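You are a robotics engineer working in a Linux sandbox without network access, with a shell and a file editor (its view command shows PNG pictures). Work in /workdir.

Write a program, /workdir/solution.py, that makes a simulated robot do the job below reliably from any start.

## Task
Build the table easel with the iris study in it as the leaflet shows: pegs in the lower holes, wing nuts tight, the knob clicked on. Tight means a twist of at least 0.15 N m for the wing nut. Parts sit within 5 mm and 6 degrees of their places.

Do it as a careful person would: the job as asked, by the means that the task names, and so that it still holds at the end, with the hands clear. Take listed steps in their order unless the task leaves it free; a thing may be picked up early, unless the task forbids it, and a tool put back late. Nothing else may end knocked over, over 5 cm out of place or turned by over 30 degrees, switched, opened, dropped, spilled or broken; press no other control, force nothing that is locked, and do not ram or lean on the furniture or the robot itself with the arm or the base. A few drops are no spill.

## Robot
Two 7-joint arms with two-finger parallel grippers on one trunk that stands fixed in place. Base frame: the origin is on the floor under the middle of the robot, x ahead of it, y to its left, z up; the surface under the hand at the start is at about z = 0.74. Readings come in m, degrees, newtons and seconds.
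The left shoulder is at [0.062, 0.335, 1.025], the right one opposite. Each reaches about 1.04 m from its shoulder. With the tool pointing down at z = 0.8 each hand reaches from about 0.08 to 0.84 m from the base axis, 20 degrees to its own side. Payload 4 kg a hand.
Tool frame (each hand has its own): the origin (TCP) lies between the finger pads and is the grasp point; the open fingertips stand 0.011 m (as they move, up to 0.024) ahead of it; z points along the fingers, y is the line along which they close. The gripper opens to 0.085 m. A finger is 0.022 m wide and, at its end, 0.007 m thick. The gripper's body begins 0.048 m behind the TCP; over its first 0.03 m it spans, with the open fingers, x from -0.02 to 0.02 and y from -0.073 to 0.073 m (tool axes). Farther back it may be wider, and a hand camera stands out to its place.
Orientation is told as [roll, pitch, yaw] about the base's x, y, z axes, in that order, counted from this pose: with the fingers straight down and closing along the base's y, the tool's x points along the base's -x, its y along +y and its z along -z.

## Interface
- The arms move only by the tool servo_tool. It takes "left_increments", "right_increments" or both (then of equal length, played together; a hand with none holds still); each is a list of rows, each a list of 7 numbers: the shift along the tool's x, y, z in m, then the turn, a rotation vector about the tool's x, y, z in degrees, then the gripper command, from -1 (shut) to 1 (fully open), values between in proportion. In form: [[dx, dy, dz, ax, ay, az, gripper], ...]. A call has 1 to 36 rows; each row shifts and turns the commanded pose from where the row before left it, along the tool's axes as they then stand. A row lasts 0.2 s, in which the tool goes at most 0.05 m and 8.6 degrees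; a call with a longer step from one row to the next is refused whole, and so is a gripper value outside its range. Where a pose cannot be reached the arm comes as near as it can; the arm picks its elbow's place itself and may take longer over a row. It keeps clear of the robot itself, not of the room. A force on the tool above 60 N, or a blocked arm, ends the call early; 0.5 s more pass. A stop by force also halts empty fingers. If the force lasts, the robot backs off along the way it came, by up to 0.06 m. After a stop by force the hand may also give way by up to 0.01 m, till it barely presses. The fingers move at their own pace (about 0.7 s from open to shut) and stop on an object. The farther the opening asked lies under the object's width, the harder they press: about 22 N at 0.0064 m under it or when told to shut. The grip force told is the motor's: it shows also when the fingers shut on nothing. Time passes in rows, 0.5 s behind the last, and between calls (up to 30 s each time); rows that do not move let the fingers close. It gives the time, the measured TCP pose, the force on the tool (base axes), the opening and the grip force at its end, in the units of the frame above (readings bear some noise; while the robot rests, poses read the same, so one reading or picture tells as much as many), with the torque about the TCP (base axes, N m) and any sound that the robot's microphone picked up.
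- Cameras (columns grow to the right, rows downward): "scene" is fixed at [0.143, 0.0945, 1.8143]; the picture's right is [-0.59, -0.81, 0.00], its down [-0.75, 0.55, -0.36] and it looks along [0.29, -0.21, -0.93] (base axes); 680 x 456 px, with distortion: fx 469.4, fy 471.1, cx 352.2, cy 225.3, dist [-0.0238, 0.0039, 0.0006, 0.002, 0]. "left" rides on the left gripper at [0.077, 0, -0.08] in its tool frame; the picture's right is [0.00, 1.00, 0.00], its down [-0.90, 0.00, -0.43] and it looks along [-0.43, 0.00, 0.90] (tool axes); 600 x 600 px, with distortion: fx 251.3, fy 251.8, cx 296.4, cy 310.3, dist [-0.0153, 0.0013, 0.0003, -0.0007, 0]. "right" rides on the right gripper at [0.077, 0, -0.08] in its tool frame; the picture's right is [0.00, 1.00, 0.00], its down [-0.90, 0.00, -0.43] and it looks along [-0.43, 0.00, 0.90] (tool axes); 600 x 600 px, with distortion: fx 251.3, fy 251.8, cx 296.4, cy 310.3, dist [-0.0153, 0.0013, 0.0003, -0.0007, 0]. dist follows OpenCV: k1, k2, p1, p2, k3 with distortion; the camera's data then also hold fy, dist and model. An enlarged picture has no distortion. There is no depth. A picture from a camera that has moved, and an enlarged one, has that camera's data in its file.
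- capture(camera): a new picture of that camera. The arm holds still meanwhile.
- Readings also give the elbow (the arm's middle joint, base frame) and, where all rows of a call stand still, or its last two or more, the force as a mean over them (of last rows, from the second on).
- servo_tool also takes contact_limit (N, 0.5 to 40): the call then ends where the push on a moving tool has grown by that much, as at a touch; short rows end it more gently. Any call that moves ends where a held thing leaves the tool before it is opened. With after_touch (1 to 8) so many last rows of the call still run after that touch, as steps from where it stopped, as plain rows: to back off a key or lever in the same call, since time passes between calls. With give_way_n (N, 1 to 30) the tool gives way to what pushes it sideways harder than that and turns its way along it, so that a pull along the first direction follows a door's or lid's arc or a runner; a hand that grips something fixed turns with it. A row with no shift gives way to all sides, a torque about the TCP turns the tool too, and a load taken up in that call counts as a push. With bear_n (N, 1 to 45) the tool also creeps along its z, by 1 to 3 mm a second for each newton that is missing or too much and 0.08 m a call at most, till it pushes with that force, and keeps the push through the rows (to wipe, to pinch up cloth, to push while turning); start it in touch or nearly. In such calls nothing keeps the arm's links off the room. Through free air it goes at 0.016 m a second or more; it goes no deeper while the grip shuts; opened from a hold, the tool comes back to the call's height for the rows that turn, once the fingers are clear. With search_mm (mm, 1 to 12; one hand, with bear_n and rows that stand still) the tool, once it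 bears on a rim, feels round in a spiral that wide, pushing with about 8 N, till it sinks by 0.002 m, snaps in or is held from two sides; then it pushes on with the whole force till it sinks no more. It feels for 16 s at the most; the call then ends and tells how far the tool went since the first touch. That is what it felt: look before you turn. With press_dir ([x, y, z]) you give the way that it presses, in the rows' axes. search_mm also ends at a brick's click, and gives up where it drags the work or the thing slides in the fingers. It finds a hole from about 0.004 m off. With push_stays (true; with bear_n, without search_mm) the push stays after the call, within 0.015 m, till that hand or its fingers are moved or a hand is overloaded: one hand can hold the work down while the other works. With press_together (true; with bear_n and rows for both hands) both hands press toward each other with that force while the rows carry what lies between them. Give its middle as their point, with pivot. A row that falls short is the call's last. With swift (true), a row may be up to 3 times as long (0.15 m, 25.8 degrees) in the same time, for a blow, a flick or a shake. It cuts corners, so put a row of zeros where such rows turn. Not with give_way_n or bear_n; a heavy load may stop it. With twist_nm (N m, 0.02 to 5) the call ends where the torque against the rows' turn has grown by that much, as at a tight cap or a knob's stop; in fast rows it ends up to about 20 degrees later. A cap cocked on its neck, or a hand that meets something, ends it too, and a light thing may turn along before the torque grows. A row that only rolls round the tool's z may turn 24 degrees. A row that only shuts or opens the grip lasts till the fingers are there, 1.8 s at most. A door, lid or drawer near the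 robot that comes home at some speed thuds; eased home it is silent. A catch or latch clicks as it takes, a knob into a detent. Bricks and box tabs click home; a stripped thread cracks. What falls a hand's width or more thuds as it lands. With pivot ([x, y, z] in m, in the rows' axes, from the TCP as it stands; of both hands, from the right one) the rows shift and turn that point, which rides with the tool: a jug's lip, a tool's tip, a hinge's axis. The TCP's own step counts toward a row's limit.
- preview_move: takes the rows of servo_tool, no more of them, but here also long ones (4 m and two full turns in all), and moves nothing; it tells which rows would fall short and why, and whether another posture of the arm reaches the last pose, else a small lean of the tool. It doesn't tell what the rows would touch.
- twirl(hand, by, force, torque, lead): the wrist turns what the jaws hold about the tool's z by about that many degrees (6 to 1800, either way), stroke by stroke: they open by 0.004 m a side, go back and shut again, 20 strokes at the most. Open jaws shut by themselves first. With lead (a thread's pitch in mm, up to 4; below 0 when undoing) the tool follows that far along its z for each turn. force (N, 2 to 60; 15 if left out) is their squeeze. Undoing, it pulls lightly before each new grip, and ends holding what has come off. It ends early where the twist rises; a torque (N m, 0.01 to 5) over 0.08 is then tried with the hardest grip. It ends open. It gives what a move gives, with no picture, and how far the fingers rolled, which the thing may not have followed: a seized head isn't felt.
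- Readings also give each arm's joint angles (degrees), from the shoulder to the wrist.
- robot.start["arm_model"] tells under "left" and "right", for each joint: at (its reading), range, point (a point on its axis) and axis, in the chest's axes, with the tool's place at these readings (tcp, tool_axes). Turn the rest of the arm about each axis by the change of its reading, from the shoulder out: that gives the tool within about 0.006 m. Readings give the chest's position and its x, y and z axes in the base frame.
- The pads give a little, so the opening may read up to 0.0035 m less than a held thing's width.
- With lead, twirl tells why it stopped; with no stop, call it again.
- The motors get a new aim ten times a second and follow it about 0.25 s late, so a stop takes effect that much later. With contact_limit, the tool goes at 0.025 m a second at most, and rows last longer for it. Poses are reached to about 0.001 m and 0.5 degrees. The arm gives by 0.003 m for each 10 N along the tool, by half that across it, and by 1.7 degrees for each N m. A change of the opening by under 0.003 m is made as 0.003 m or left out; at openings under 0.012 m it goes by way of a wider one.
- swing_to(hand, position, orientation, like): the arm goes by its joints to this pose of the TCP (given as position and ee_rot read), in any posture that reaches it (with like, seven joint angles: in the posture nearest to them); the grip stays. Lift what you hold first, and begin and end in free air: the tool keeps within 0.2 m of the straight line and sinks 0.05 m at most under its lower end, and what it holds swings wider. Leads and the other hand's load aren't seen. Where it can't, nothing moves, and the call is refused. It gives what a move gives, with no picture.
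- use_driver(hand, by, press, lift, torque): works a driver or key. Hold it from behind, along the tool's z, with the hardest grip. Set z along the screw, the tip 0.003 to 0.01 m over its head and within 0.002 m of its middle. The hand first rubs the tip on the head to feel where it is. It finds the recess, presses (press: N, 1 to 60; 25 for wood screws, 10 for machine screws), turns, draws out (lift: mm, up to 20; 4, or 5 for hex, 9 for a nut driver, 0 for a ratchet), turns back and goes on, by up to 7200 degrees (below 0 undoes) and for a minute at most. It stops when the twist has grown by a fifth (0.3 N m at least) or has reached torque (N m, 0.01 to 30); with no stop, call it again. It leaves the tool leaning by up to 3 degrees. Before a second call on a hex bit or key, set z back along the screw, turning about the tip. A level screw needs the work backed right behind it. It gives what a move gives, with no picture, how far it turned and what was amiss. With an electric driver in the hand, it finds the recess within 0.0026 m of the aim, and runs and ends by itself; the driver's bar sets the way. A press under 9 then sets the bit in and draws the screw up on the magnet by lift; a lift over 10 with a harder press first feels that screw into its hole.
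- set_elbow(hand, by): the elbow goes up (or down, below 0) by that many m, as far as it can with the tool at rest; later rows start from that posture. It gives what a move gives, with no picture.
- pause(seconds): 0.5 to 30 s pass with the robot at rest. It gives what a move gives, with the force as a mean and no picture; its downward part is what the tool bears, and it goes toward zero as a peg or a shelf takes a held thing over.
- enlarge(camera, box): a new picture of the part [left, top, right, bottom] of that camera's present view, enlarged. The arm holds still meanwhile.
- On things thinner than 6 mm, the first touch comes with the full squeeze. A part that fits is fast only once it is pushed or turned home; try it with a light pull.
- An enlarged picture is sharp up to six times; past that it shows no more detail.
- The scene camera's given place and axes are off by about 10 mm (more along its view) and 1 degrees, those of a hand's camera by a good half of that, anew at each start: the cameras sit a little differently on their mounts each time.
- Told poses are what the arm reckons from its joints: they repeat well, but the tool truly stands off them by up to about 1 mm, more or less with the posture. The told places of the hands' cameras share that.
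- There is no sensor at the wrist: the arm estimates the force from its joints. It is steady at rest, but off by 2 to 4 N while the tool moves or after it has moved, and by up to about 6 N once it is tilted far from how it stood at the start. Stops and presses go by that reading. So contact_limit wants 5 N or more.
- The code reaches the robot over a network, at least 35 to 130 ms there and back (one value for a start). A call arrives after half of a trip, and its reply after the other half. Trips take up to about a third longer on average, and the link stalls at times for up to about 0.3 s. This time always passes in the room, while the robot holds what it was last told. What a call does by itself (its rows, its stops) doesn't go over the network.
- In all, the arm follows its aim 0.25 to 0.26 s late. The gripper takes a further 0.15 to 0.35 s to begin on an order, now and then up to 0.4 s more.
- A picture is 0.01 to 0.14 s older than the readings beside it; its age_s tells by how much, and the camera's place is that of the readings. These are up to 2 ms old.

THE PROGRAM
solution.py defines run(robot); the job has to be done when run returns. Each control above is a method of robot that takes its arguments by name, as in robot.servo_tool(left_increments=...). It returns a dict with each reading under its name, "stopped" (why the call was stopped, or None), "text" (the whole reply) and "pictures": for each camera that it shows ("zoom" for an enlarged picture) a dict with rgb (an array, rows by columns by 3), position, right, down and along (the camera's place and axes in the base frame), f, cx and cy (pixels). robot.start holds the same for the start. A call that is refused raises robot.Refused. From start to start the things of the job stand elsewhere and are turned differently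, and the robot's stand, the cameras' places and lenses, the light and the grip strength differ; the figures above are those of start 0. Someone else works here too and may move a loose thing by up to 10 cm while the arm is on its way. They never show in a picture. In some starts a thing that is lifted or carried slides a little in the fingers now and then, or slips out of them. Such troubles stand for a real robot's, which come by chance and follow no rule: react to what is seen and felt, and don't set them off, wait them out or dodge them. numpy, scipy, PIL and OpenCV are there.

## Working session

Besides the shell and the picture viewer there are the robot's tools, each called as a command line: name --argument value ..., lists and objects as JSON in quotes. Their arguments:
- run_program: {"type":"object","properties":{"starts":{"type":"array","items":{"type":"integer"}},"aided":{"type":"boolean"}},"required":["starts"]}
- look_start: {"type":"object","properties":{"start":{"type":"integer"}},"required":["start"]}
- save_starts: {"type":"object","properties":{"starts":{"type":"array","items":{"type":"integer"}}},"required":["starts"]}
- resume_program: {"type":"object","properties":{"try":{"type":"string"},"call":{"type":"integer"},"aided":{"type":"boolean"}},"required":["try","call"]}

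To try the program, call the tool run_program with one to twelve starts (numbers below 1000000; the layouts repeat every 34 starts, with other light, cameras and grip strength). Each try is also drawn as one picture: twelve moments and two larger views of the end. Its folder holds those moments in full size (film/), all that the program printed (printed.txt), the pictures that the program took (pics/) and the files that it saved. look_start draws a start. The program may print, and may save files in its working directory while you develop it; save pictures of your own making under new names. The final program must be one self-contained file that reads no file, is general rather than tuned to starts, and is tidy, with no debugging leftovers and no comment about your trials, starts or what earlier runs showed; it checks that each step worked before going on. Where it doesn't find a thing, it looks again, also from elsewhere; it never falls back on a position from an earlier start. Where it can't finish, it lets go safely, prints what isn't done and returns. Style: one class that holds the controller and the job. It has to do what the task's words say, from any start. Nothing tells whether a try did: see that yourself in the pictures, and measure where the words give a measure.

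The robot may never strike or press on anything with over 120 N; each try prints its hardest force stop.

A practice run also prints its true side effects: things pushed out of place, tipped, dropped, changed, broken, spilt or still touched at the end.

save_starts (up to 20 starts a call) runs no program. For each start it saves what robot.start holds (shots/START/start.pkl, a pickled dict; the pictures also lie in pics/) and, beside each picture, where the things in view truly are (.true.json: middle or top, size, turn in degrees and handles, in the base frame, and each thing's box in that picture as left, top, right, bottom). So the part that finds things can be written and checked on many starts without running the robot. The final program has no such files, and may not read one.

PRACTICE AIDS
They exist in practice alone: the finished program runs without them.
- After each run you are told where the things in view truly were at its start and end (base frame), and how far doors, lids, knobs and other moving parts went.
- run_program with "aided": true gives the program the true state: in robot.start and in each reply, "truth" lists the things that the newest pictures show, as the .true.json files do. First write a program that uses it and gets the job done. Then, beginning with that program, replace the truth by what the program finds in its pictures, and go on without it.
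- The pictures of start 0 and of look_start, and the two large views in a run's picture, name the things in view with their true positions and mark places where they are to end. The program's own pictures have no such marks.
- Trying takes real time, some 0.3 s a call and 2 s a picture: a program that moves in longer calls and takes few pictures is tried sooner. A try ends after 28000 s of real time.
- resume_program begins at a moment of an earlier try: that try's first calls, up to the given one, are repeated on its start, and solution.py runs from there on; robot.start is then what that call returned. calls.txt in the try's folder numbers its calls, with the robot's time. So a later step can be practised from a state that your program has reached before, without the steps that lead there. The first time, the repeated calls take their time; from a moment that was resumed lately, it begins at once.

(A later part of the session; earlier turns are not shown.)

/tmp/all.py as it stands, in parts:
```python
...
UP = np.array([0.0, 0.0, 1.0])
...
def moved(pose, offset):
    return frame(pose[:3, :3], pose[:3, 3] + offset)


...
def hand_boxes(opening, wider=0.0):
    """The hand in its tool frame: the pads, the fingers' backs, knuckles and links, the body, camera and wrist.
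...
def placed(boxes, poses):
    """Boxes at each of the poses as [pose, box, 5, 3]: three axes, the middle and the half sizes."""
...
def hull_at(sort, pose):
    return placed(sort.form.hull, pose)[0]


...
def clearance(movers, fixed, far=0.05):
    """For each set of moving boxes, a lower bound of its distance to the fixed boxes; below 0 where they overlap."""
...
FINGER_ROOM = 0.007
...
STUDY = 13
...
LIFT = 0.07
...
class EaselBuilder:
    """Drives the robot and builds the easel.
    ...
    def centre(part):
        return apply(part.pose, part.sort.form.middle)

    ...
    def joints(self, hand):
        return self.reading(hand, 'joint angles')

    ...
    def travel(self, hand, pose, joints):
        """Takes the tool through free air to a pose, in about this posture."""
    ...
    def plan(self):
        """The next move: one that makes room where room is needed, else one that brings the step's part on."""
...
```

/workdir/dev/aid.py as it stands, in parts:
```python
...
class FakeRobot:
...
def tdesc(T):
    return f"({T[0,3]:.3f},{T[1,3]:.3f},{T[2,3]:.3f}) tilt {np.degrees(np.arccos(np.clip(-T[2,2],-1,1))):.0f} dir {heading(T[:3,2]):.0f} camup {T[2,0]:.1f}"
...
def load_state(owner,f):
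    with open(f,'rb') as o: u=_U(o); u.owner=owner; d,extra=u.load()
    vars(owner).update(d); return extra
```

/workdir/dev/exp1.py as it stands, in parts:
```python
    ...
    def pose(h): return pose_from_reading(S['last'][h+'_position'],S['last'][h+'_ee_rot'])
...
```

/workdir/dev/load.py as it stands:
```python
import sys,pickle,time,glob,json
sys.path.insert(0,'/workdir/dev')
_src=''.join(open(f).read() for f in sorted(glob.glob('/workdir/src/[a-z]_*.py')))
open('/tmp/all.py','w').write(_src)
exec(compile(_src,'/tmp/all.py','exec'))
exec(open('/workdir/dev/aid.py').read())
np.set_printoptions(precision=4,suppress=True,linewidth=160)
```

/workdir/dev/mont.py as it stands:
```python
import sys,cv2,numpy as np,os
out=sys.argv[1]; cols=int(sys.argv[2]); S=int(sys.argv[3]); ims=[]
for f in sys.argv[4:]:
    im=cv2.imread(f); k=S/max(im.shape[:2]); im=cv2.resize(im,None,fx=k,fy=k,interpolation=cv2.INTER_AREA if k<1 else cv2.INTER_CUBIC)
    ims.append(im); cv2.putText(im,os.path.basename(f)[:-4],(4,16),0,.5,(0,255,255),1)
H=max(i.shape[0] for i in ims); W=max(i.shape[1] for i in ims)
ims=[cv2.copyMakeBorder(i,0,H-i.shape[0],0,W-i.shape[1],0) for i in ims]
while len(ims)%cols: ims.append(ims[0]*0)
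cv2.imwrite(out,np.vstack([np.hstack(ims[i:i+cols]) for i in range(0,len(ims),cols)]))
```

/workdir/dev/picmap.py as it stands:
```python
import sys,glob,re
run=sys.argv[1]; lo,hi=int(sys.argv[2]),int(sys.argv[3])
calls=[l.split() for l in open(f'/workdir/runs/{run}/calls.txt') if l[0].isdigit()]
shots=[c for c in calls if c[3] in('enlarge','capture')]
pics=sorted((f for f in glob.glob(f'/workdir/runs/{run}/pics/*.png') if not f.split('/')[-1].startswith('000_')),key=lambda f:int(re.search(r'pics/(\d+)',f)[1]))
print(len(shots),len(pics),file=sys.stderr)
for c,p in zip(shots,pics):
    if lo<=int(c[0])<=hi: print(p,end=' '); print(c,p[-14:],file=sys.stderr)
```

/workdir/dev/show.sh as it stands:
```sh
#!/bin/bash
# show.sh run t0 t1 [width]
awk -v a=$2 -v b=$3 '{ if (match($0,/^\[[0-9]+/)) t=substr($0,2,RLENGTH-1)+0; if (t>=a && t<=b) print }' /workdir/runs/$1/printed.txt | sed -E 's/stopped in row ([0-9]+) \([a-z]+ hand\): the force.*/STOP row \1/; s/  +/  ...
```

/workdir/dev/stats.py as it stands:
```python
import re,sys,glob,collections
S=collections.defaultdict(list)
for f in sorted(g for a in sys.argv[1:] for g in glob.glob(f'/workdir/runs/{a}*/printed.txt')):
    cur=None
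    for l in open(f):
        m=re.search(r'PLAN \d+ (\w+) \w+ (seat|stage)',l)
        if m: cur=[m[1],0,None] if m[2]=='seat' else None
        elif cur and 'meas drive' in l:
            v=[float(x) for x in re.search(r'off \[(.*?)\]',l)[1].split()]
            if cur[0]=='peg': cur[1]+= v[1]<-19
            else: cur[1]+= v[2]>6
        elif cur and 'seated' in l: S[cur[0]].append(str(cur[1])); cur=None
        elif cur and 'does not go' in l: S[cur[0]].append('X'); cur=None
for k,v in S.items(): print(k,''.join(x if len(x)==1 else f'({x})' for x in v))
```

View /tmp/m.jpg

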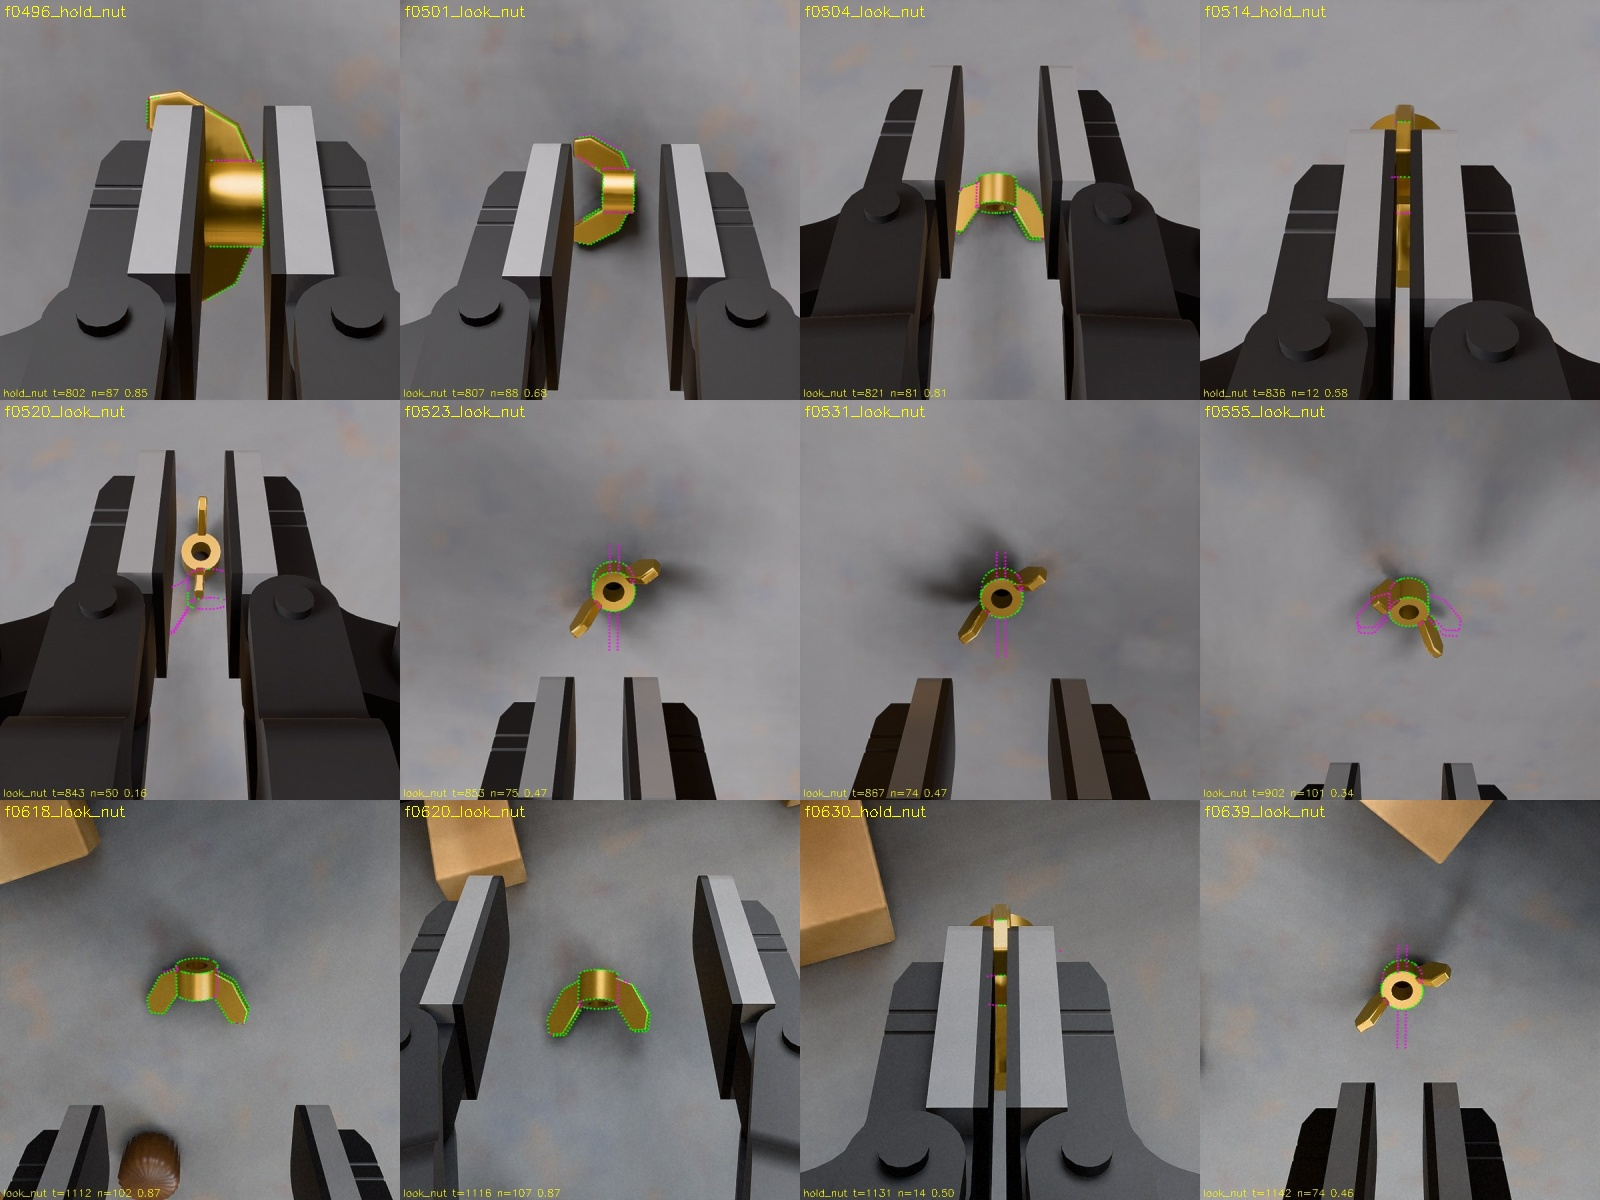

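```bash
cd /workdir; dev/show.sh 044_start4 39 345 | grep -v "TRUE\|STOP\|push drive" | cut -c1-200 | head -70; python3 dev/picmap.py 044_start4 33 82 2>&1 | grep -v "^/" | tr '\n' ' '
```

```text
[39 #19] detect left 0.7 [('sole', [0.579, -0.005, 0.754]), ('foot', [0.504, 0.131, 0.766]), ('upright', [0.476, 0.176, 0.749]), ('peg', [0.553, -0.084, 0.747]), ('trough
[39 #19] calibrate 5628 0.92
[39 #19] detect scene 0.75 [('sole', [0.577, -0.009, 0.754]), ('foot', [0.727, -0.104, 0.766]), ('foot', [0.502, 0.127, 0.766]), ('upright', [0.826, -0.111, 0.749]), ('up
[39 #19] detect scene 0.75 [('ledge', [0.897, -0.224, 0.748]), ('rail', [0.749, -0.32, 0.746])] cpu 1.8
[39 #19] detect left 0.75 [('knob', [0.579, 0.259, 0.748])] cpu 0.84
[39 #19] calibrate 8106 0.91
[39 #19] survey done; missing [] mounts [-2.36 -4.97 -2.08 -0.1 0.87 -0.18] [2.17 -0.35 15.15 -0.63 0.46 0.33]
[39 #19] site [0.64 -0.15] -60.0 done 0 cpu 8.63
[39 #19] PLAN 0 foot right stage 1.24 w 30 (0.720,-0.112,0.778) tilt 0 dir -129 camup -0.0 | (0.430,-0.038,0.778) tilt 0 dir 170 camup -0.0 cpu 2.09
[74 #21] look foot mark 0.91 True share 0.92 scores [92, 23, -10, -22] up [-0. 0. 1.] moved [-0.06 0.09] 0.01 true [-0.63 0.06 0. ]
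[83 #28] hold True 233 0.91 slid [-0.37 -0.08 -0.67] [0.02 -0.21 -0.02] true [-0.92 -0.08 -0.41]
[86 #30] push lay left 1.95 F [-1.4 -0.6 3.3]
[89 #33] look foot mark 0.94 True share 0.95 scores [98, 22, -22, -26] up [0. 0. 1.] moved [0.42 0.31] 0.03 true [-1.14 -0.46 0. ]
[89 #33] PLAN 0 peg right stage 2.35 w 14 (0.545,-0.091,0.766) tilt 0 dir -38 camup 0.0 | (0.360,0.031,0.766) tilt 0 dir 90 camup 0.0 cpu 1.01
[92 #35] look peg mark 0.87 True share 0.95 scores [47] up [0. 1. 0.] moved [-0.39 -0.42] 0.14 true [-0.81 -0.22 0. ]
[105 #42] hold True 151 0.75 slid [0.13 0.23 -0.86] [-0. -0.18 -0.1 ] true [-1.26 0.52 -0.61]
[108 #44] push lay left 1.6 F [0.9 -0.2 1.4]
[111 #47] look peg mark 0.9 True share 0.89 scores [42] up [-0. 1. 0.] moved [1.41 -0.79] 0.14 true [-1.18 -0.12 0. ]
[111 #47] PLAN 0 sole right seat 0.53 w 50 (0.579,-0.009,0.766) tilt 30 dir 133 camup 0.5 | (0.636,-0.152,0.766) tilt 30 dir 120 camup 0.5 cpu 0.44
[115 #49] look sole mark 0.62 True share 0.89 scores [80, 21] up [-0. 0. 1.] moved [1.31 -1.23] 0.46 true [-1.31 0.85 0. ]
[125 #56] hold True 244 0.95 slid [0.68 0.24 0.19] [-0.05 0.05 -0.03] true [-1.11 1.35 -0.47]
[131 #61] look sole mark 0.8 True share 0.96 scores [127, 46] up [-0. 0. 1.] moved [1.22 -0.34] 0.29 true [-1.72 0.94 0. ]
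[131 #61] PLAN 1 upright right stage 5.06 w 18 (0.797,-0.141,0.768) tilt 15 dir 46 camup 0.3 | (0.694,-0.029,0.768) tilt 15 dir -50 camup 0.3 cpu 2.0
[136 #63] look upright mark 0.96 True share 0.96 scores [115, 69, 27, 53] up [0. -1. 0.] moved [-0.67 -0.94] 0.13 true [-0.35 0.22 0. ]
[146 #70] hold True 188 0.97 slid [-0.27 -0.05 -0.33] [0.05 -0.08 -0.16] true [-1.27 -0.26 -0.5 ]
[152 #75] look upright mark 0.99 True share 0.98 scores [118, 64, 26, 49] up [0. -1. 0.] moved [0.75 -0.29] 0.13 true [-1.31 -0.03 0. ]
[152 #75] PLAN 1 foot right seat 0.31 w 72 (0.507,0.130,0.777) tilt 0 dir -49 camup 0.0 | (0.600,-0.089,0.777) tilt 0 dir -60 camup 0.0 cpu 0.84
[155 #76] swing 2 right [39. 63. 30. 33. -13. 84. -74.] -> [41. 50. -21. 30. 16. 102. -100.] 
[160 #79] look foot mark 0.89 True share 0.93 scores [94, 40, -28, -30] up [-0. 0. 1.] moved [-0.26 1.49] 0.02 true [-1.09 -0.99 0. ]
[170 #86] hold True 276 0.93 slid [-0.18 -0.09 -0.4 ] [-0.02 0.32 -0.21] true [-1.45 0.05 -0.31]
[170 #86] easel 182 0.87 [-1.42 0.37 0.26 3.5 ]
[172 #87] OFF ['advance', 'seat', 'approach', 'run_through'] 6.83 0.81 F [-2.1 -2. 10.1] [15.8 52.4 -16.1 72.2 15.1 56.7 -93.7]
[172 #88] meas approach off [1.06 2.26 28.77] [0.72 -0.48 0.03] part [277. 0.92] mates [180. 0.94] F [-2.1 -2. 10.1]
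[172 #88] insight [145.84 322.97]
[173 #89] OFF ['advance', 'seat', 'approach', 'run_through'] 6.8 0.89 F [-1.8 -1.8 9.8] [15.8 52.4 -16.1 72.1 15.1 56.7 -93.7]
[173 #90] meas insert off [1.01 2.43 28.78] [0.72 -0.5 0.05] part [277. 0.91] mates [180. 0.93] F [-1.8 -1.8 9.8]
[177 #93] drive foot offset [0. 0.] is [-0.56 -0.66] aim-tool [0.4 0.47] true [-1.08 -2.24]
[182 #99] meas drive off [-0.01 0.29 32.55] [-0.03 -0.67 0.03] part [279. 0.87] mates [170. 0.94] F [0. 0.3 -1.1]
[182 #99] caught [-0.26 0.44] 27.67
[186 #101] drive foot offset [0.6 -0. ] is [0.09 -0.53] aim-tool [0.31 0.34] true [0.49 0.46]
[189 #105] meas drive off [0.89 0.75 34.11] [0.27 0.16 -0.06] part [278. 0.91] mates [173. 0.93] F [0.6 0.6 -1.8]
[189 #105] caught [0.96 0.35] 29.33
[191 #107] drive foot offset [-0.7 -0. ] is [-0.64 -0.08] aim-tool [-0.08 0.04] true [-0.8 0.11]
[196 #112] meas drive off [-0.01 0.99 32.72] [0.13 -0.19 0.29] part [279. 0.9] mates [182. 0.93] F [0.1 -0.6 0.4]
[196 #112] caught [-0.55 0.45] 28.9
[198 #114] drive foot offset [0.4 -0. ] is [0.01 -0.33] aim-tool [0.24 0.25] true [0.21 -0.16]
[201 #118] meas drive off [0.05 -0.24 32.6 ] [-0.07 0.04 -0.02] part [278. 0.91] mates [174. 0.95] F [0.5 -0.2 -1.2]
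[201 #118] caught [0.16 -0.89] 28.68
[204 #120] drive foot offset [-1.3 0. ] is [-1.07 0.18] aim-tool [-0.25 -0.1 ] true [-0.81 1.51]
[207 #124] meas drive off [-0.57 0.42 33.25] [-0.06 -0.07 -0.13] part [278. 0.92] mates [180. 0.93] F [1.4 -0.9 -1.3]
[207 #124] caught [-0.85 0.52] 28.58
[210 #126] drive foot offset [1.5 -0. ] is [1.51 -0.22] aim-tool [-0.07 0.16] true [2.07 0.73]
[213 #130] meas drive off [0.65 -0.18 33.45] [-0.17 -0.12 0.24] part [278. 0.94] mates [182. 0.92] F [0.9 -0.4 -2.2]
[213 #130] caught [1.25 0.28] 28.6
[216 #132] drive foot offset [-1.6 0. ] is [-1.65 0.16] aim-tool [-0.02 -0.05] true [-1.9 0.58]
[219 #136] meas drive off [-1.74 0.34 32.81] [-0.21 -0.02 -0.09] part [278. 0.94] mates [181. 0.94] F [-1.6 -0.5 -1. ]
[219 #136] caught [-1.53 0.32] 28.54
[222 #138] drive foot offset [0.4 0. ] is [0.59 -0.15] aim-tool [-0.23 0.14] true [2.7 -0.14]
[225 #142] meas drive off [-0.19 -0.25 33.28] [0.17 -0.05 -0.12] part [278. 0.92] mates [171. 0.95] F [0.6 -0.8 -1.3]
[225 #142] caught [0.92 0.36] 28.98
[227 #144] drive foot offset [2.2 -0. ] is [2.01 0.31] aim-tool [0.07 -0.19] true [2.52 1.04]
[231 #148] meas drive off [2.92 0.82 34.44] [-0.23 -0. 0.02] part [278. 0.95] mates [176. 0.91] F [-1.2 0.6 -1. ]
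[231 #148] caught [2.77 0.56] 29.16
With 1 parts in place: the foot does not go into its seat.
[234 #150] push <genexpr> left 7.01 F [0.5 -0.1 1.1]
[238 #153] hold True 280 0.92 slid [-0.08 -0.06 0.03] [-0. -0.25 -0.03] true [-0.82 -0.41 -0.91]
[242 #155] push lay left 1.55 F [-0.1 -0.4 1.7]
[244 #158] look foot mark 0.89 True share 0.93 scores [98, 39, -33, -33] up [-0. 0. 1.] moved [0.13 -0.09] 0.47 true [-0.82 0.35 0. ]
[244 #158] REVIEW
[250 #162] easel 486 0.87 [0.02 0.16 -0.98 -1.62]
373 373 ['33', '89.3', 's', 'enlarge'] s/040_zoom.png ['35', '92.4', 's', 'enlarge'] s/043_zoom.png ['36', '92.6', 's', 'enlarge'] s/044_zoom.png ['42', '104.7', 's', 'enlarge'] s/052_zoom.png ['47', '110.8', 's', 'enlarge'] s/058_zoom.png ['49', '115.4', 's', 'enlarge'] s/060_zoom.png ['50', '115.7', 's', 'enlarge'] s/061_zoom.png ['56', '125.3', 's', 'enlarge'] s/069_zoom.png ['61', '131.4', 's', 'enlarge'] s/074_zoom.png ['63', '136.6', 's', 'enlarge'] s/077_zoom.png ['64', '136.8', 's', 'enlarge'] s/078_zoom.png ['70', '146.6', 's', 'capture'] /085_right.png ['75', '152.5', 's', 'enlarge'] s/090_zoom.png ['79', '159.7', 's', 'capture'] /095_right.png ['80', '160.0', 's', 'enlarge'] s/096_zoom.png 
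```

```bash
cd /workdir; cd runs/044_start4/pics; python3 ../../../dev/mont.py /tmp/m.jpg 2 680 078_zoom.png 090_zoom.png 095_right.png 096_zoom.png; sed -n 75,80p ../calls.txt; cd /workdir;  cat > /tmp/a.py <<'E'
exec(open('/workdir/dev/load.py').read())
b=EaselBuilder(FakeRobot(4)); load_state(b,'/workdir/runs/044_start4/state75.pkl')
h=b.hands[1]; print(tdesc(h.aim), b.joints(h))
up=b.parts[STUDY]; print(b.centre(up))
m=b.plan(); print(m.part.name,m.hand.name,m.pick)
class R:
    class Refused(Exception): pass
b.robot=R()
def rt(hand,poses):
    print('run_through',len(poses))
    for p in poses: print('  ',tdesc(p),clearance(placed(hand_boxes(hand.opening),p),hull_at(up.sort,up.pose),.1)*1e3)
def sw(hand,pose,j): print('swing',tdesc(pose),j); raise SystemExit
b.run_through=rt; b.swing=sw
h.opening=min(h.opening,m.width+FINGER_ROOM)
b.travel(h,moved(m.part.pose@m.tool,LIFT*UP),m.pick)
E
python3 /tmp/a.py
```

```text
75 152.5 s enlarge
76 154.7 s servo_tool
77 157.9 s swing_to
78 159.6 s servo_tool
79 159.7 s capture
80 160.0 s enlarge
(0.694,-0.029,0.837) tilt 15 dir -50 camup 0.3 [ 40.2  65.8  30.2  39.  -13.3  75.6 -74.9]
[0.6062 0.0971 0.8195]
foot right [  37.9637   57.0219  -20.       54.1685   17.631    71.3097 -104.1993]
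run_through 3
   (0.694,-0.028,0.866) tilt 15 dir -51 camup 0.3 [35.6056]
   (0.694,-0.029,0.896) tilt 15 dir -51 camup 0.3 [65.5595]
   (0.694,-0.029,0.896) tilt 15 dir -51 camup 0.3 [65.5595]
swing (0.494,0.116,1.057) tilt 0 dir 44 camup -0.0 [  40.6667   49.5659  -20.7804   29.8279   16.0296  102.042  -100.2775]
```

View /tmp/m.jpg

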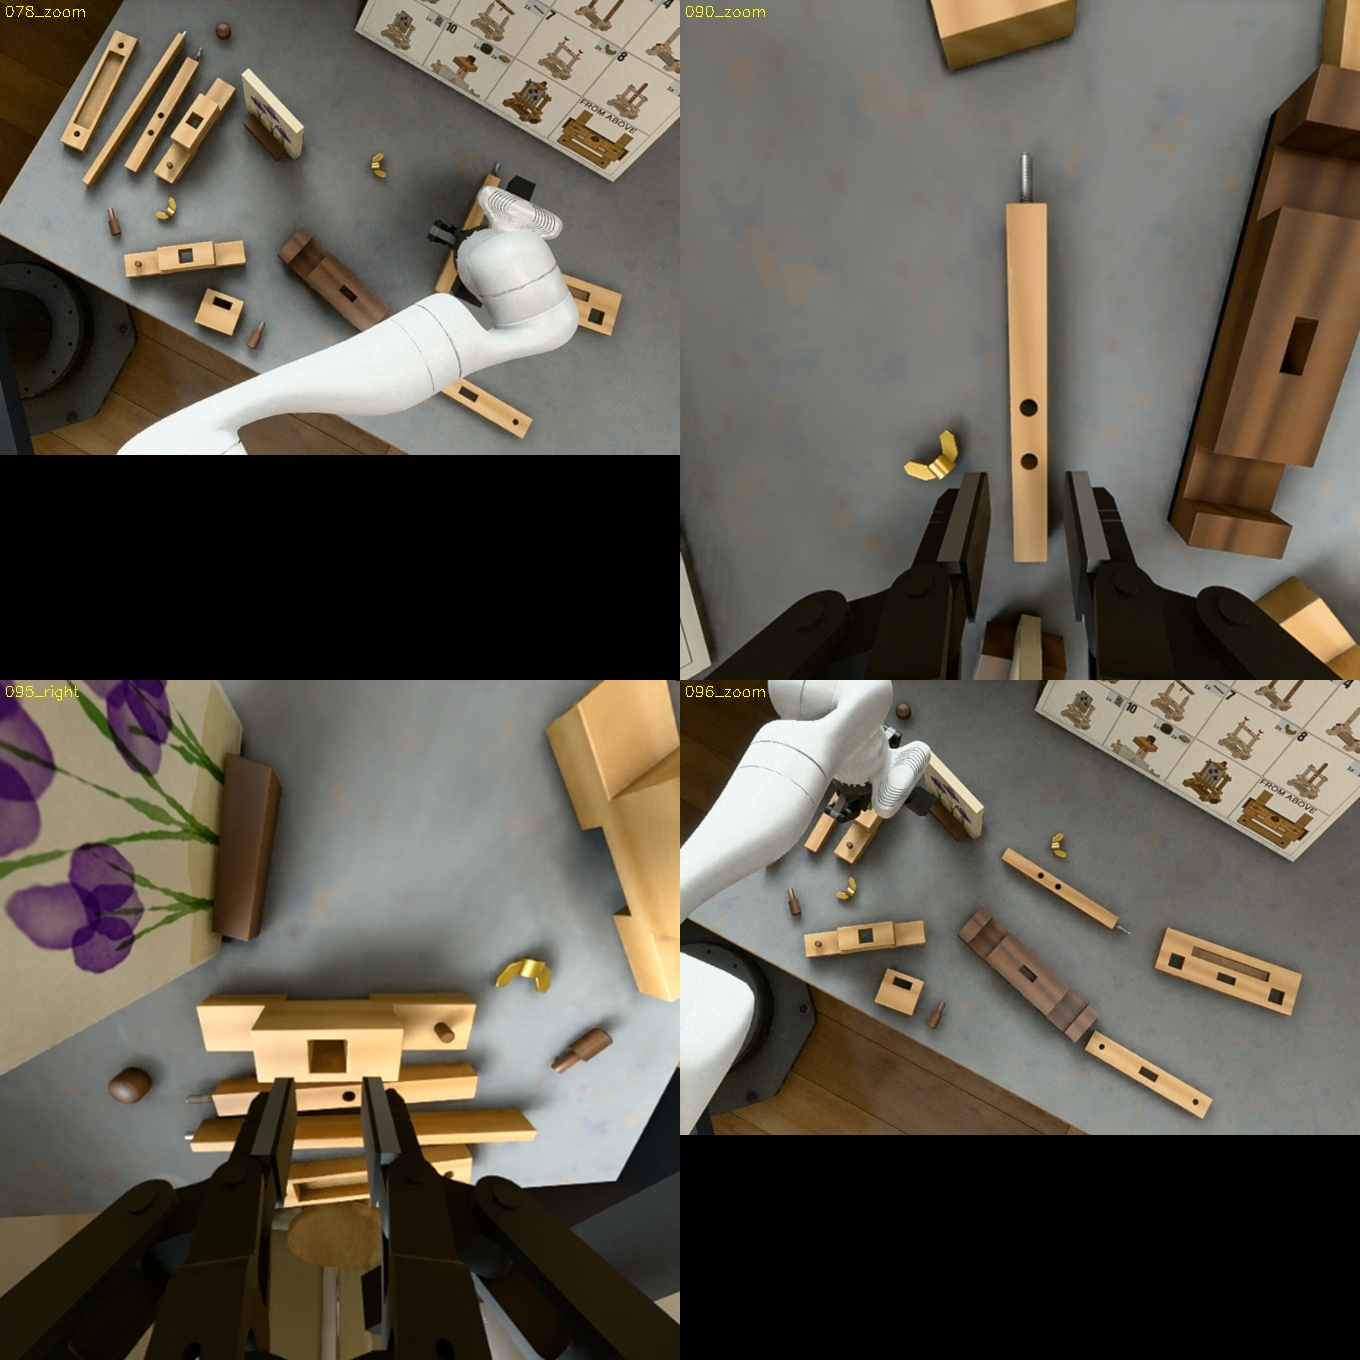

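```bash
cd /workdir; grep -E "^\[(160|33[0-9]) " runs/044_start4/printed.txt | cut -c1-330; dev/show.sh 044_start4 250 430 | grep -E "detect.*\(|PLAN|LOSE|With" | cut -c1-200; grep -h "LOSE.*verify" runs/04[0-4]*/printed.txt | awk '{print $4}' | sort | uniq -c; grep -h "verify [lr]" runs/04*/printed.txt | grep -o "[(]*study [0-9.-]*" | sort | uniq -c | sort -k3 | tr '\n' ';'
```

```text
[160 #79]   look foot mark 0.89 True share 0.93 scores [94, 40, -28, -30] up [-0.  0.  1.] moved [-0.26  1.49] 0.02 true [-1.09 -0.99  0.  ]
[160 #79]   LOSE study verify
[160 #79]   verify right 
[160 #80]   verify scene foot 0.92, (foot 0.71), upright 0.86, (upright 0.00), peg 0.87, (peg 0.00), (trough 0.00), ledge 0.91, rail 0.99, nut 0.85, nut 0.72, (mast 0.00), clamp 0.98, (knob 0.00)
[330 #193]   detect right 0.66 [] cpu 0.28
[332 #195]   detect right 0.66 [] cpu 0.35
[332 #195] PLAN 1 foot right seat 0.35 w 72 (0.508,0.131,0.777) tilt 0 dir -50 camup -0.0 | (0.600,-0.088,0.776) tilt 0 dir -60 camup -0.0 cpu 2.47
[339 #197]   look foot mark 0.94 True share 0.94 scores [97, 44, -39, -43] up [-0.  0.  1.] moved [ 0.69 -0.48] 0.03 true [-1.51  0.83  0.  ]
[339 #197]   verify right 
[339 #198]   LOSE upright verify
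[339 #198]   LOSE nut verify
[339 #198]   verify scene foot 0.89, (foot 0.00), upright 0.30, (upright 0.00), peg 0.88, (peg 0.00), (trough 0.00), ledge 0.89, rail 0.99, nut 0.09, (nut 0.00), (mast 0.00), clamp 0.97, (knob 0.00)
[339 #199]   detect right 0.72 [] cpu 2.0
[332 #195] PLAN 1 foot right seat 0.35 w 72 (0.508,0.131,0.777) tilt 0 dir -50 camup -0.0 | (0.600,-0.088,0.776) tilt 0 dir -60 camup -0.0 cpu 2.47
With 1 parts in place: a part is not where it was.
[346 #201] detect scene 0.72 [('study', [0.674, 0.029, 0.746])] cpu 4.47
[357 #205] detect right 0.72 [('upright', [0.752, -0.094, 0.749])] cpu 1.69
[403 #233] PLAN 1 upright left stage 2.29 w 18 (0.730,-0.076,0.768) tilt 15 dir -39 camup 0.3 | (0.680,0.269,0.768) tilt 15 dir -90 camup 0.3 cpu 0.43
[427 #247] PLAN 1 foot left seat 0.39 w 72 (0.449,-0.029,0.777) tilt 15 dir -100 camup 0.3 | (0.594,-0.077,0.776) tilt 15 dir -60 camup 0.3 cpu 1.07
      1 nut
      1 rail
      6 study
      1 upright
      1 (study 0.46;      1 (study 0.83;      1 (study 0.94;      2 (study 1.00;
```

```bash
cd /workdir; cat src/c_vision.py | sed -n 1,190p; grep -n "def make_view" -A14 src/*.py | head -30; grep -B1 -A1 -h "LOSE study verify" runs/04[0-4]*/printed.txt | cut -c1-100
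```

```text
# ---------------------------------------------------------------- pictures

def make_view(picture, camera):
    """A picture without distortion, with its camera's told pose."""
    image = picture['rgb']
    f, centre = float(picture['f']), np.array([picture['cx'], picture['cy']], float)
    if picture.get('dist') is not None:
        lens = np.array([[f, 0, centre[0]], [0, picture.get('fy', f), centre[1]], [0, 0, 1]])
        ideal = np.array([[f, 0, centre[0]], [0, f, centre[1]], [0, 0, 1]])
        image = cv2.undistort(image, lens, np.asarray(picture['dist'], float), None, ideal)
    axes = np.stack([picture['right'], picture['down'], picture['along']], 1)
    told = frame(Rotation.from_matrix(axes).as_matrix(), picture['position'])
    return Record(camera=camera, image=image, f=f, centre=centre, told=told, pose=told,
                  size=np.array(image.shape[1::-1]), blockers=[], maps={})


def pixels(view, seen):
    """Pixels of points that are given in the camera's frame."""
    return view.centre + view.f * seen[..., :2] / np.maximum(seen[..., 2:], 1e-3)


def project(view, points):
    return pixels(view, apply(inverse(view.pose), points))


def on_plane(view, uv, height):
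    uv = np.asarray(uv, float)
    rays = np.concatenate([(uv - view.centre) / view.f, np.ones(uv.shape[:-1] + (1,))], -1) @ view.pose[:3, :3].T
    return view.pose[:3, 3] + rays * ((height - view.pose[2, 3]) / np.minimum(rays[..., 2:], -1e-6))


def hidden(points, eye, boxes, slack):
    """Whether any of the boxes, made smaller by slack, lies between each point and the eye."""
    if not len(boxes) or not len(points):
        return np.zeros(len(points), bool)
    way = eye - points
    way = np.where(np.abs(way) < 1e-9, 1e-9, way)[:, None]
    a = (boxes[:, :, 0] + slack - points[:, None]) / way
    b = (boxes[:, :, 1] - slack - points[:, None]) / way
    enter, leave = np.minimum(a, b).max(2), np.maximum(a, b).min(2)
    return ((enter < leave) & (leave > 0) & (enter < 1)).any(1)


def edge_table(form, eye):
    """The shape's edges and the outlines of its rods as seen from the eye, fillets allowed for."""
    start, end, first, second = form.start, form.end, form.first, form.second
    sight = unit(eye - (start + end) / 2)
    a, b = (first * sight).sum(1), (second * sight).sum(1)
    facing = np.where(form.convex, np.maximum(a, b) > 0.03, np.minimum(a, b) > 0.03)
    outline = form.convex & (np.minimum(a, b) <= 0)
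    facing &= form.sharp | outline
    out = unit(np.cross(end - start, sight))
    out *= np.sign((out * (first + second)).sum(1))[:, None]
    offset = form.radius[:, None] * (np.where(outline[:, None], out, unit(first + second)) - first - second)
    start, end = start + offset, end + offset
    for x, y, z0, z1, radius in form.rods:
        to = (eye - (x, y, 0)) * (1, 1, 0)
        near = min(radius / max(np.linalg.norm(to), 1e-6), 1.0)
        for side in (-1, 1):
            normal = near * unit(to) + side * np.sqrt(1 - near ** 2) * np.cross(UP, unit(to))
            start = np.vstack([start, (x, y, z0) + radius * normal])
            end = np.vstack([end, (x, y, z1) + radius * normal])
            facing, outline, out = np.append(facing, near < 0.5), np.append(outline, True), np.vstack([out, normal])
    return start, end, facing, outline, out


def edge_samples(view, form, pose, others=(), gap=7.0):
    """Points on the edges of a shape that the view shows; others are (boxes, pose, slack) in the way."""
    to_camera = inverse(view.pose) @ pose
    eye = inverse(to_camera)[:3, 3]
    start, end, facing, outline, out = edge_table(form, eye)
    depth = np.maximum(np.minimum(apply(to_camera, start)[:, 2], apply(to_camera, end)[:, 2]), 0.05)
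    across = np.linalg.norm(np.cross(end - start, unit(eye - (start + end) / 2)), axis=1)
    spread = np.cumsum(np.minimum(view.f * across / depth / gap, 150) * facing)
    count = np.diff(np.floor(spread + 0.5), prepend=0).astype(int)
    edge = np.repeat(np.arange(len(start)), count)
    share = (np.arange(len(edge)) - np.repeat(np.cumsum(count) - count, count) + 0.5) / np.maximum(count[edge], 1)
    points = start[edge] + share[:, None] * (end - start)[edge]
    seen = apply(to_camera, points)
    uv = pixels(view, seen)
    keep = (seen[:, 2] > 0.02) & (uv > 4).all(1) & (uv < view.size - 5).all(1)
    keep[keep] = ~hidden(points[keep] + 0.0015 * unit(eye - points[keep]), eye, form.solids,
                         0.0001 + 0.4 * form.radius.max())
    for boxes, place, slack in (*others, *view.blockers):
        into = inverse(place) @ pose
        keep[keep] = ~hidden(apply(into, points[keep]), apply(into, eye), boxes, slack)
    edge, points, uv = edge[keep], points[keep], uv[keep]
    along = unit(pixels(view, apply(to_camera, points + 1e-4 * unit(end - start)[edge])) - uv)
    normal = along[:, ::-1] * (1, -1)
    normal *= np.where(((pixels(view, apply(to_camera, points + 1e-4 * out[edge])) - uv) * normal).sum(1) < 0,
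                       -1, 1)[:, None]
    return Record(points=points, uv=uv, normal=normal, edge=edge, share=share[keep], outline=outline[edge])


def slopes(view):
    """The picture's gradients along its columns and rows, with the dark tones stretched."""
    if not hasattr(view, 'slopes'):
        image = cv2.GaussianBlur(view.image.astype(np.float32), (0, 0), 0.7)
        image = 255 * ((image + 12) / 267) ** 0.75
        view.slopes = [cv2.Scharr(image, cv2.CV_32F, *d, scale=1 / 32) for d in ((1, 0), (0, 1))]
    return view.slopes


def edge_profiles(view, samples, reach):
    """How strong an edge the picture shows at each step across each sample."""
    steps = np.arange(-reach - 1, reach + 2)
    along = samples.normal[:, ::-1] * (-1, 1)
    total = np.zeros((2, len(along), len(steps), 3), np.float32)
    for side in (-1.5, 0, 1.5):
        at = ((samples.uv + side * along)[:, None] + steps[:, None] * samples.normal[:, None]).astype(np.float32)
        for k, slope in enumerate(slopes(view)):
            total[k] += cv2.remap(slope, at[..., 0], at[..., 1], cv2.INTER_LINEAR) / 3
    across, lengthwise = (np.linalg.norm(total[0] * d[:, None, :1] + total[1] * d[:, None, 1:], axis=2)
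                          for d in (samples.normal, along))
    return steps, across, lengthwise


def edge_matches(view, samples, reach, keep=3):
    """For each sample the offsets and strengths of the best picture edges within reach pixels."""
    steps, across, lengthwise = edge_profiles(view, samples, reach)
    before, here, after = across[:, :-2], across[:, 1:-1], across[:, 2:]
    peak = (here > before) & (here >= after) & (here > 2.5) & (here > 2 * lengthwise[:, 1:-1])
    offset = steps[1:-1] + 0.5 * (before - after) / np.minimum(before - 2 * here + after, -1e-6) * peak
    strength = peak * here / (here + 8)
    best = np.argsort(-strength * np.exp(-0.5 * (offset / reach) ** 2), 1)[:, :keep]
    return np.take_along_axis(offset, best, 1), np.take_along_axis(strength, best, 1)


def fit(arrange, spread, reaches, others, start=None):
    """Fits numbers with the given spreads (or covariance), so that the shapes' edges lie on the pictures' edges.

    arrange(numbers) lists (key, view, camera pose, shape, pose). reaches are the search widths,
    in pixels, of the rounds. The result holds the numbers, their uncertainty and, for each
    listed sight, the number of samples and the share of them that found an edge.
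    """
    spread = np.linalg.cholesky(spread) if np.ndim(spread) == 2 else np.diag(spread)
    numbers = np.zeros(len(spread)) if start is None else np.linalg.solve(spread, start)
    information, support = np.eye(len(spread)), []

    def in_camera(x):
        return [inverse(camera) @ pose for _, _, camera, _, pose in arrange(spread @ x)]

    for reach in reaches:
        sights, now = arrange(spread @ numbers), in_camera(numbers)
        probes = [in_camera(numbers + 1e-3 * e) for e in np.eye(len(spread))]
        rows, offsets, strengths, weights, owners = [], [], [], [], []
        for i, (key, view, camera, form, pose) in enumerate(sights):
            view.pose = camera
            samples = edge_samples(view, form, pose, others(key, view))
            if len(samples.uv) < 6:
                continue
            row = np.zeros((len(samples.uv), len(spread)))
            for k, probe in enumerate(probes):
                if np.abs(probe[i] - now[i]).max() > 1e-13:
                    row[:, k] = ((pixels(view, apply(probe[i], samples.points)) - samples.uv)
                                 * samples.normal).sum(1) / 1e-3
            offset, strength = edge_matches(view, samples, int(np.ceil(reach)))
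            rows.append(row)
            offsets.append(offset)
            strengths.append(strength)
            weights.append(1 / (1 + np.bincount(samples.edge)[samples.edge] / 8))
            owners.append(np.full(len(row), i))
        if not rows:
            support = [(0, 0.0)] * len(sights)
            break
        rows, offsets, strengths, weights, owners = map(np.concatenate, (rows, offsets, strengths, weights, owners))
        step = np.zeros(len(spread))
        for width in np.maximum(reach * np.array([0.6, 0.45, 0.35, 0.25, 0.2, 0.2]), 0.7):
            miss = offsets - (rows @ step)[:, None]
            belief = strengths / (1 + (miss / width) ** 2) ** 2
            pick = belief.argmax(1)[:, None]
            weight = weights * np.take_along_axis(belief, pick, 1)[:, 0] / width ** 2
            information = rows.T @ (rows * weight[:, None]) + np.eye(len(spread))
            step = np.linalg.solve(information, rows.T @ (weight * np.take_along_axis(offsets, pick, 1)[:, 0]) - numbers)
        numbers = numbers + step
        found = ((np.abs(offsets - (rows @ step)[:, None]) < 1.5) & (strengths > 0)).any(1)
        support = [(int((owners == i).sum()), float(found[owners == i].mean()) if (owners == i).any() else 0.0)
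                   for i in range(len(sights))]
    cover = spread @ np.linalg.inv(information) @ spread.T
    count = sum(n for n, _ in support)
    return Record(numbers=spread @ numbers, cover=cover, error=np.sqrt(np.diag(cover)), support=support, count=count,
                  share=sum(n * s for n, s in support) / max(count, 1))
src/c_vision.py:5:def make_view(picture, camera):
src/c_vision.py-6-    """A picture without distortion, with its camera's told pose."""
src/c_vision.py-7-    image = picture['rgb']
src/c_vision.py-8-    f, centre = float(picture['f']), np.array([picture['cx'], picture['cy']], float)
src/c_vision.py-9-    if picture.get('dist') is not None:
src/c_vision.py-10-        lens = np.array([[f, 0, centre[0]], [0, picture.get('fy', f), centre[1]], [0, 0, 1]])
src/c_vision.py-11-        ideal = np.array([[f, 0, centre[0]], [0, f, centre[1]], [0, 0, 1]])
src/c_vision.py-12-        image = cv2.undistort(image, lens, np.asarray(picture['dist'], float), None, ideal)
src/c_vision.py-13-    axes = np.stack([picture['right'], picture['down'], picture['along']], 1)
src/c_vision.py-14-    told = frame(Rotation.from_matrix(axes).as_matrix(), picture['position'])
src/c_vision.py-15-    return Record(camera=camera, image=image, f=f, centre=centre, told=told, pose=told,
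src/c_vision.py-16-                  size=np.array(image.shape[1::-1]), blockers=[], maps={})
src/c_vision.py-17-
src/c_vision.py-18-
src/c_vision.py-19-def pixels(view, seen):
[1132 #942]   look foot mark 0.95 True share 0.96 scores [111, 26, -9, -31] up [-0.  0.  1.] moved [
[1132 #942]   LOSE study verify
[1132 #942]   verify right 
--
[1538 #1281]   look peg mark 0.81 True share 0.9 scores [42] up [ 0.  1. -0.] moved [-0.15 -0.06] 0.
[1538 #1282]   LOSE study verify
[1538 #1282]   verify scene peg 0.86, (peg 0.00), trough 0.92, ledge 0.90, rail 0.99, nut 0.86, (nut
--
[1142 #810]   look peg mark 0.91 True share 0.9 scores [42] up [0. 1. 0.] moved [-0.1 -0.1] 0.07 tru
[1142 #811]   LOSE study verify
[1142 #811]   verify scene (peg 0.00), trough 0.88, ledge 0.97, rail 0.94, nut 0.66, nut 0.93, mast 
--
[1397 #1025]   look peg mark 0.85 True share 0.94 scores [39] up [0. 1. 0.] moved [ 0.07 -0.33] 0.01
[1397 #1026]   LOSE study verify
[1397 #1026]   verify scene (peg 0.00), trough 0.78, ledge 0.97, rail 0.94, nut 0.62, (nut 0.00), ma
--
[1522 #1124]   look peg mark 0.82 True share 0.84 scores [32] up [0. 1. 0.] moved [ 2.46 -1.92] 0.02
[1522 #1125]   LOSE study verify
[1522 #1125]   verify scene (peg 0.00), trough 0.89, ledge 0.96, rail 0.95, nut 0.66, nut 0.94, mast
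--
[160 #79]   look foot mark 0.89 True share 0.93 scores [94, 40, -28, -30] up [-0.  0.  1.] moved [-0
[160 #79]   LOSE study verify
[160 #79]   verify right 
```

```bash
cd /workdir; dev/show.sh 044_start3 440 526 | grep -v "TRUE\|STOP" | cut -c1-170; python3 dev/stats.py 044
```

```text
[440 #282] look ledge mark 0.97 True share 0.96 scores [156, 17, 24, 89] up [0. 0. 1.] moved [-0.32 -0.35] 0.34 true [1.65 -0.8 0. ]
[440 #282] PLAN 8 ledge right seat 2.47 w 58 (0.716,-0.177,0.764) tilt 30 dir 60 camup -0.5 | (0.545,-0.058,0.841) tilt 30 dir 120 camup -0.5 cpu 0.12
[444 #284] look ledge mark 0.86 True share 0.95 scores [202, 68, 72, 130] up [0. 0. 1.] moved [0.42 -0.38] 0.04 true [1.23 -0.42 0. ]
[456 #291] hold True 331 0.93 slid [-1.11 -0.81 -0.28] [0.03 0. 0.35] true [0.35 0.2 -0.57]
[456 #291] easel 460 0.93 [-0.99 -0.46 0.32 2.04]
[458 #293] meas approach off [0.89 -1.87 142.3 ] [-0.29 0.09 -0.06] part [384. 0.93] mates [26. 0.96] [98. 0.9] F [-0.7 -0.5 -0.7]
[458 #293] insight [0. 0. 18.59 147.37]
[461 #296] meas peek off [-139.8 -1.45 162.67] [-0.22 0.11 0.12] part [147. 0.95] mates [57. 0.89] [0. 0.] F [-0.4 0. -2.2]
[464 #299] meas insert off [0.35 -0.97 141.99] [-0.28 0.08 0.11] part [385. 0.92] mates [24. 0.92] [101. 0.82] F [-0.9 1.1 -0.7]
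[468 #302] drive ledge offset [0. 0.] is [0.38 -0.21] aim-tool [-0.37 0.1 ] true [-0.36 -0.73]
[473 #305] push drive left 98.0 F [0.5 0.1 -1.7]
[474 #307] meas drive off [0.78 -0.81 100.59] [0.29 -0.01 0.33] part [388. 0.23] mates [22. 0.36] [99. 0.71] F [1.9 -1.7 -2. ]
[474 #307] caught [0.28 0.64] 95.99
[476 #309] drive ledge offset [-0.2 -0.1] is [-0.02 -0.48] aim-tool [-0.18 0.23] true [-1.02 -1.41]
[479 #311] push drive left 93.24 F [-0.9 -1.5 -0.4]
[480 #313] meas drive off [0.44 -0.74 96.08] [-0.11 0.16 0.45] part [342. 0.33] mates [31. 0.26] [121. 0.67] F [0.3 -1. -1.7]
[480 #313] caught [-0.04 0.48] 91.24
[483 #315] drive ledge offset [0.4 -0.3] is [0.71 -0.14] aim-tool [-0.31 -0.09] true [-0.77 0.46]
[485 #317] push drive left 91.91 F [1.2 -1.6 -1. ]
[486 #319] meas drive off [1.15 -0.24 95.81] [0.09 0.36 -0.02] part [338. 0.33] mates [30. 0.23] [120. 0.66] F [-1.2 -0.9 -1.7]
[486 #319] caught [0.53 0.34] 89.91
[488 #321] drive ledge offset [-0.7 -0.1] is [-0.94 -0.24] aim-tool [0.06 0.08] true [-1.74 -0.65]
[491 #323] push drive left 90.61 F [0.5 -0.7 0.2]
[492 #325] meas drive off [-0.04 -0.84 93.34] [0.08 -0.02 0.39] part [317. 0.38] mates [27. 0.19] [123. 0.56] F [-0.8 -0.5 -1.3]
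[492 #325] caught [-1.04 0.76] 88.61
[494 #327] drive ledge offset [-0.5 -0.3] is [-0.87 -1.01] aim-tool [0.12 0.52] true [-0.71 -0.39]
[498 #330] push drive left 89.82 F [0.4 -0.1 0.7]
[499 #332] meas drive off [-1.39 -1.11 91.82] [-0.07 -0.18 0.26] part [295. 0.37] mates [27. 0.26] [122. 0.34] F [-0.4 0.5 -3.2]
[499 #332] caught [-0.39 -0.01] 87.82
[501 #334] drive ledge offset [0.9 -0.29] is [0.84 0.02] aim-tool [-0.03 -0.18] true [2.15 0.59]
[505 #337] push drive left 81.41 F [0.5 -0.7 1.2]
[506 #339] meas drive off [0.06 -0.62 83.77] [-0.07 -0.03 0.6 ] part [295. 0.41] mates [13. 0.23] [107. 0.62] F [-0.8 -0.1 -2.3]
[506 #339] caught [1.38 0.54] 79.4
[508 #340] OFF ['advance', 'seat', 'insert', 'run_through'] 4.34 0.31 F [2.3 -0.2 2.8] [13.7 43.1 -0.4 72.4 -29.5 75.1 -64.7]
[508 #341] drive ledge offset [-1.2 -0.11] is [-0.66 0.57] aim-tool [-0.58 -0.65] true [0.59 0.53]
[511 #343] push drive left 82.82 F [0.6 -1.1 -0.4]
[512 #345] meas drive off [-1.81 -2.11 84.69] [-0.28 0.25 -0.13] part [269. 0.36] mates [14. 0.21] [110. 0.04] F [0.2 -0.5 -3.7]
[512 #345] caught [-0.5 -0.78] 80.81
[514 #347] drive ledge offset [0.81 -0.49] is [0.81 -0.35] aim-tool [0. -0.04] true [2.04 1.2 ]
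[521 #350] push drive left 1.64 F [2. 1.2 1.6]
[521 #351] meas drive off [0.09 0.92 -0.19] [0.18 0.49 0.65] part [138. 0.59] mates [0. 0.] [62. 0.9] F [2. 1.2 1.6]
[525 #354] seated True ledge [210. 0.92] [-0.45 -0.13 -0.79] [-0.74 0.5 -0.47] true [0.71 -0.4 -0.42]
[525 #354] PLAN 9 rail right seat 1.01 w 28 (0.691,-0.294,0.766) tilt 0 dir -76 camup 0.0 | (0.501,0.037,0.956) tilt 0 dir -119 camup 0.0 cpu 0.83
foot 1202X1106
upright 00000011
peg 0000041
trough 000
ledge 7000
rail 000
nut 250000
mast 1
```

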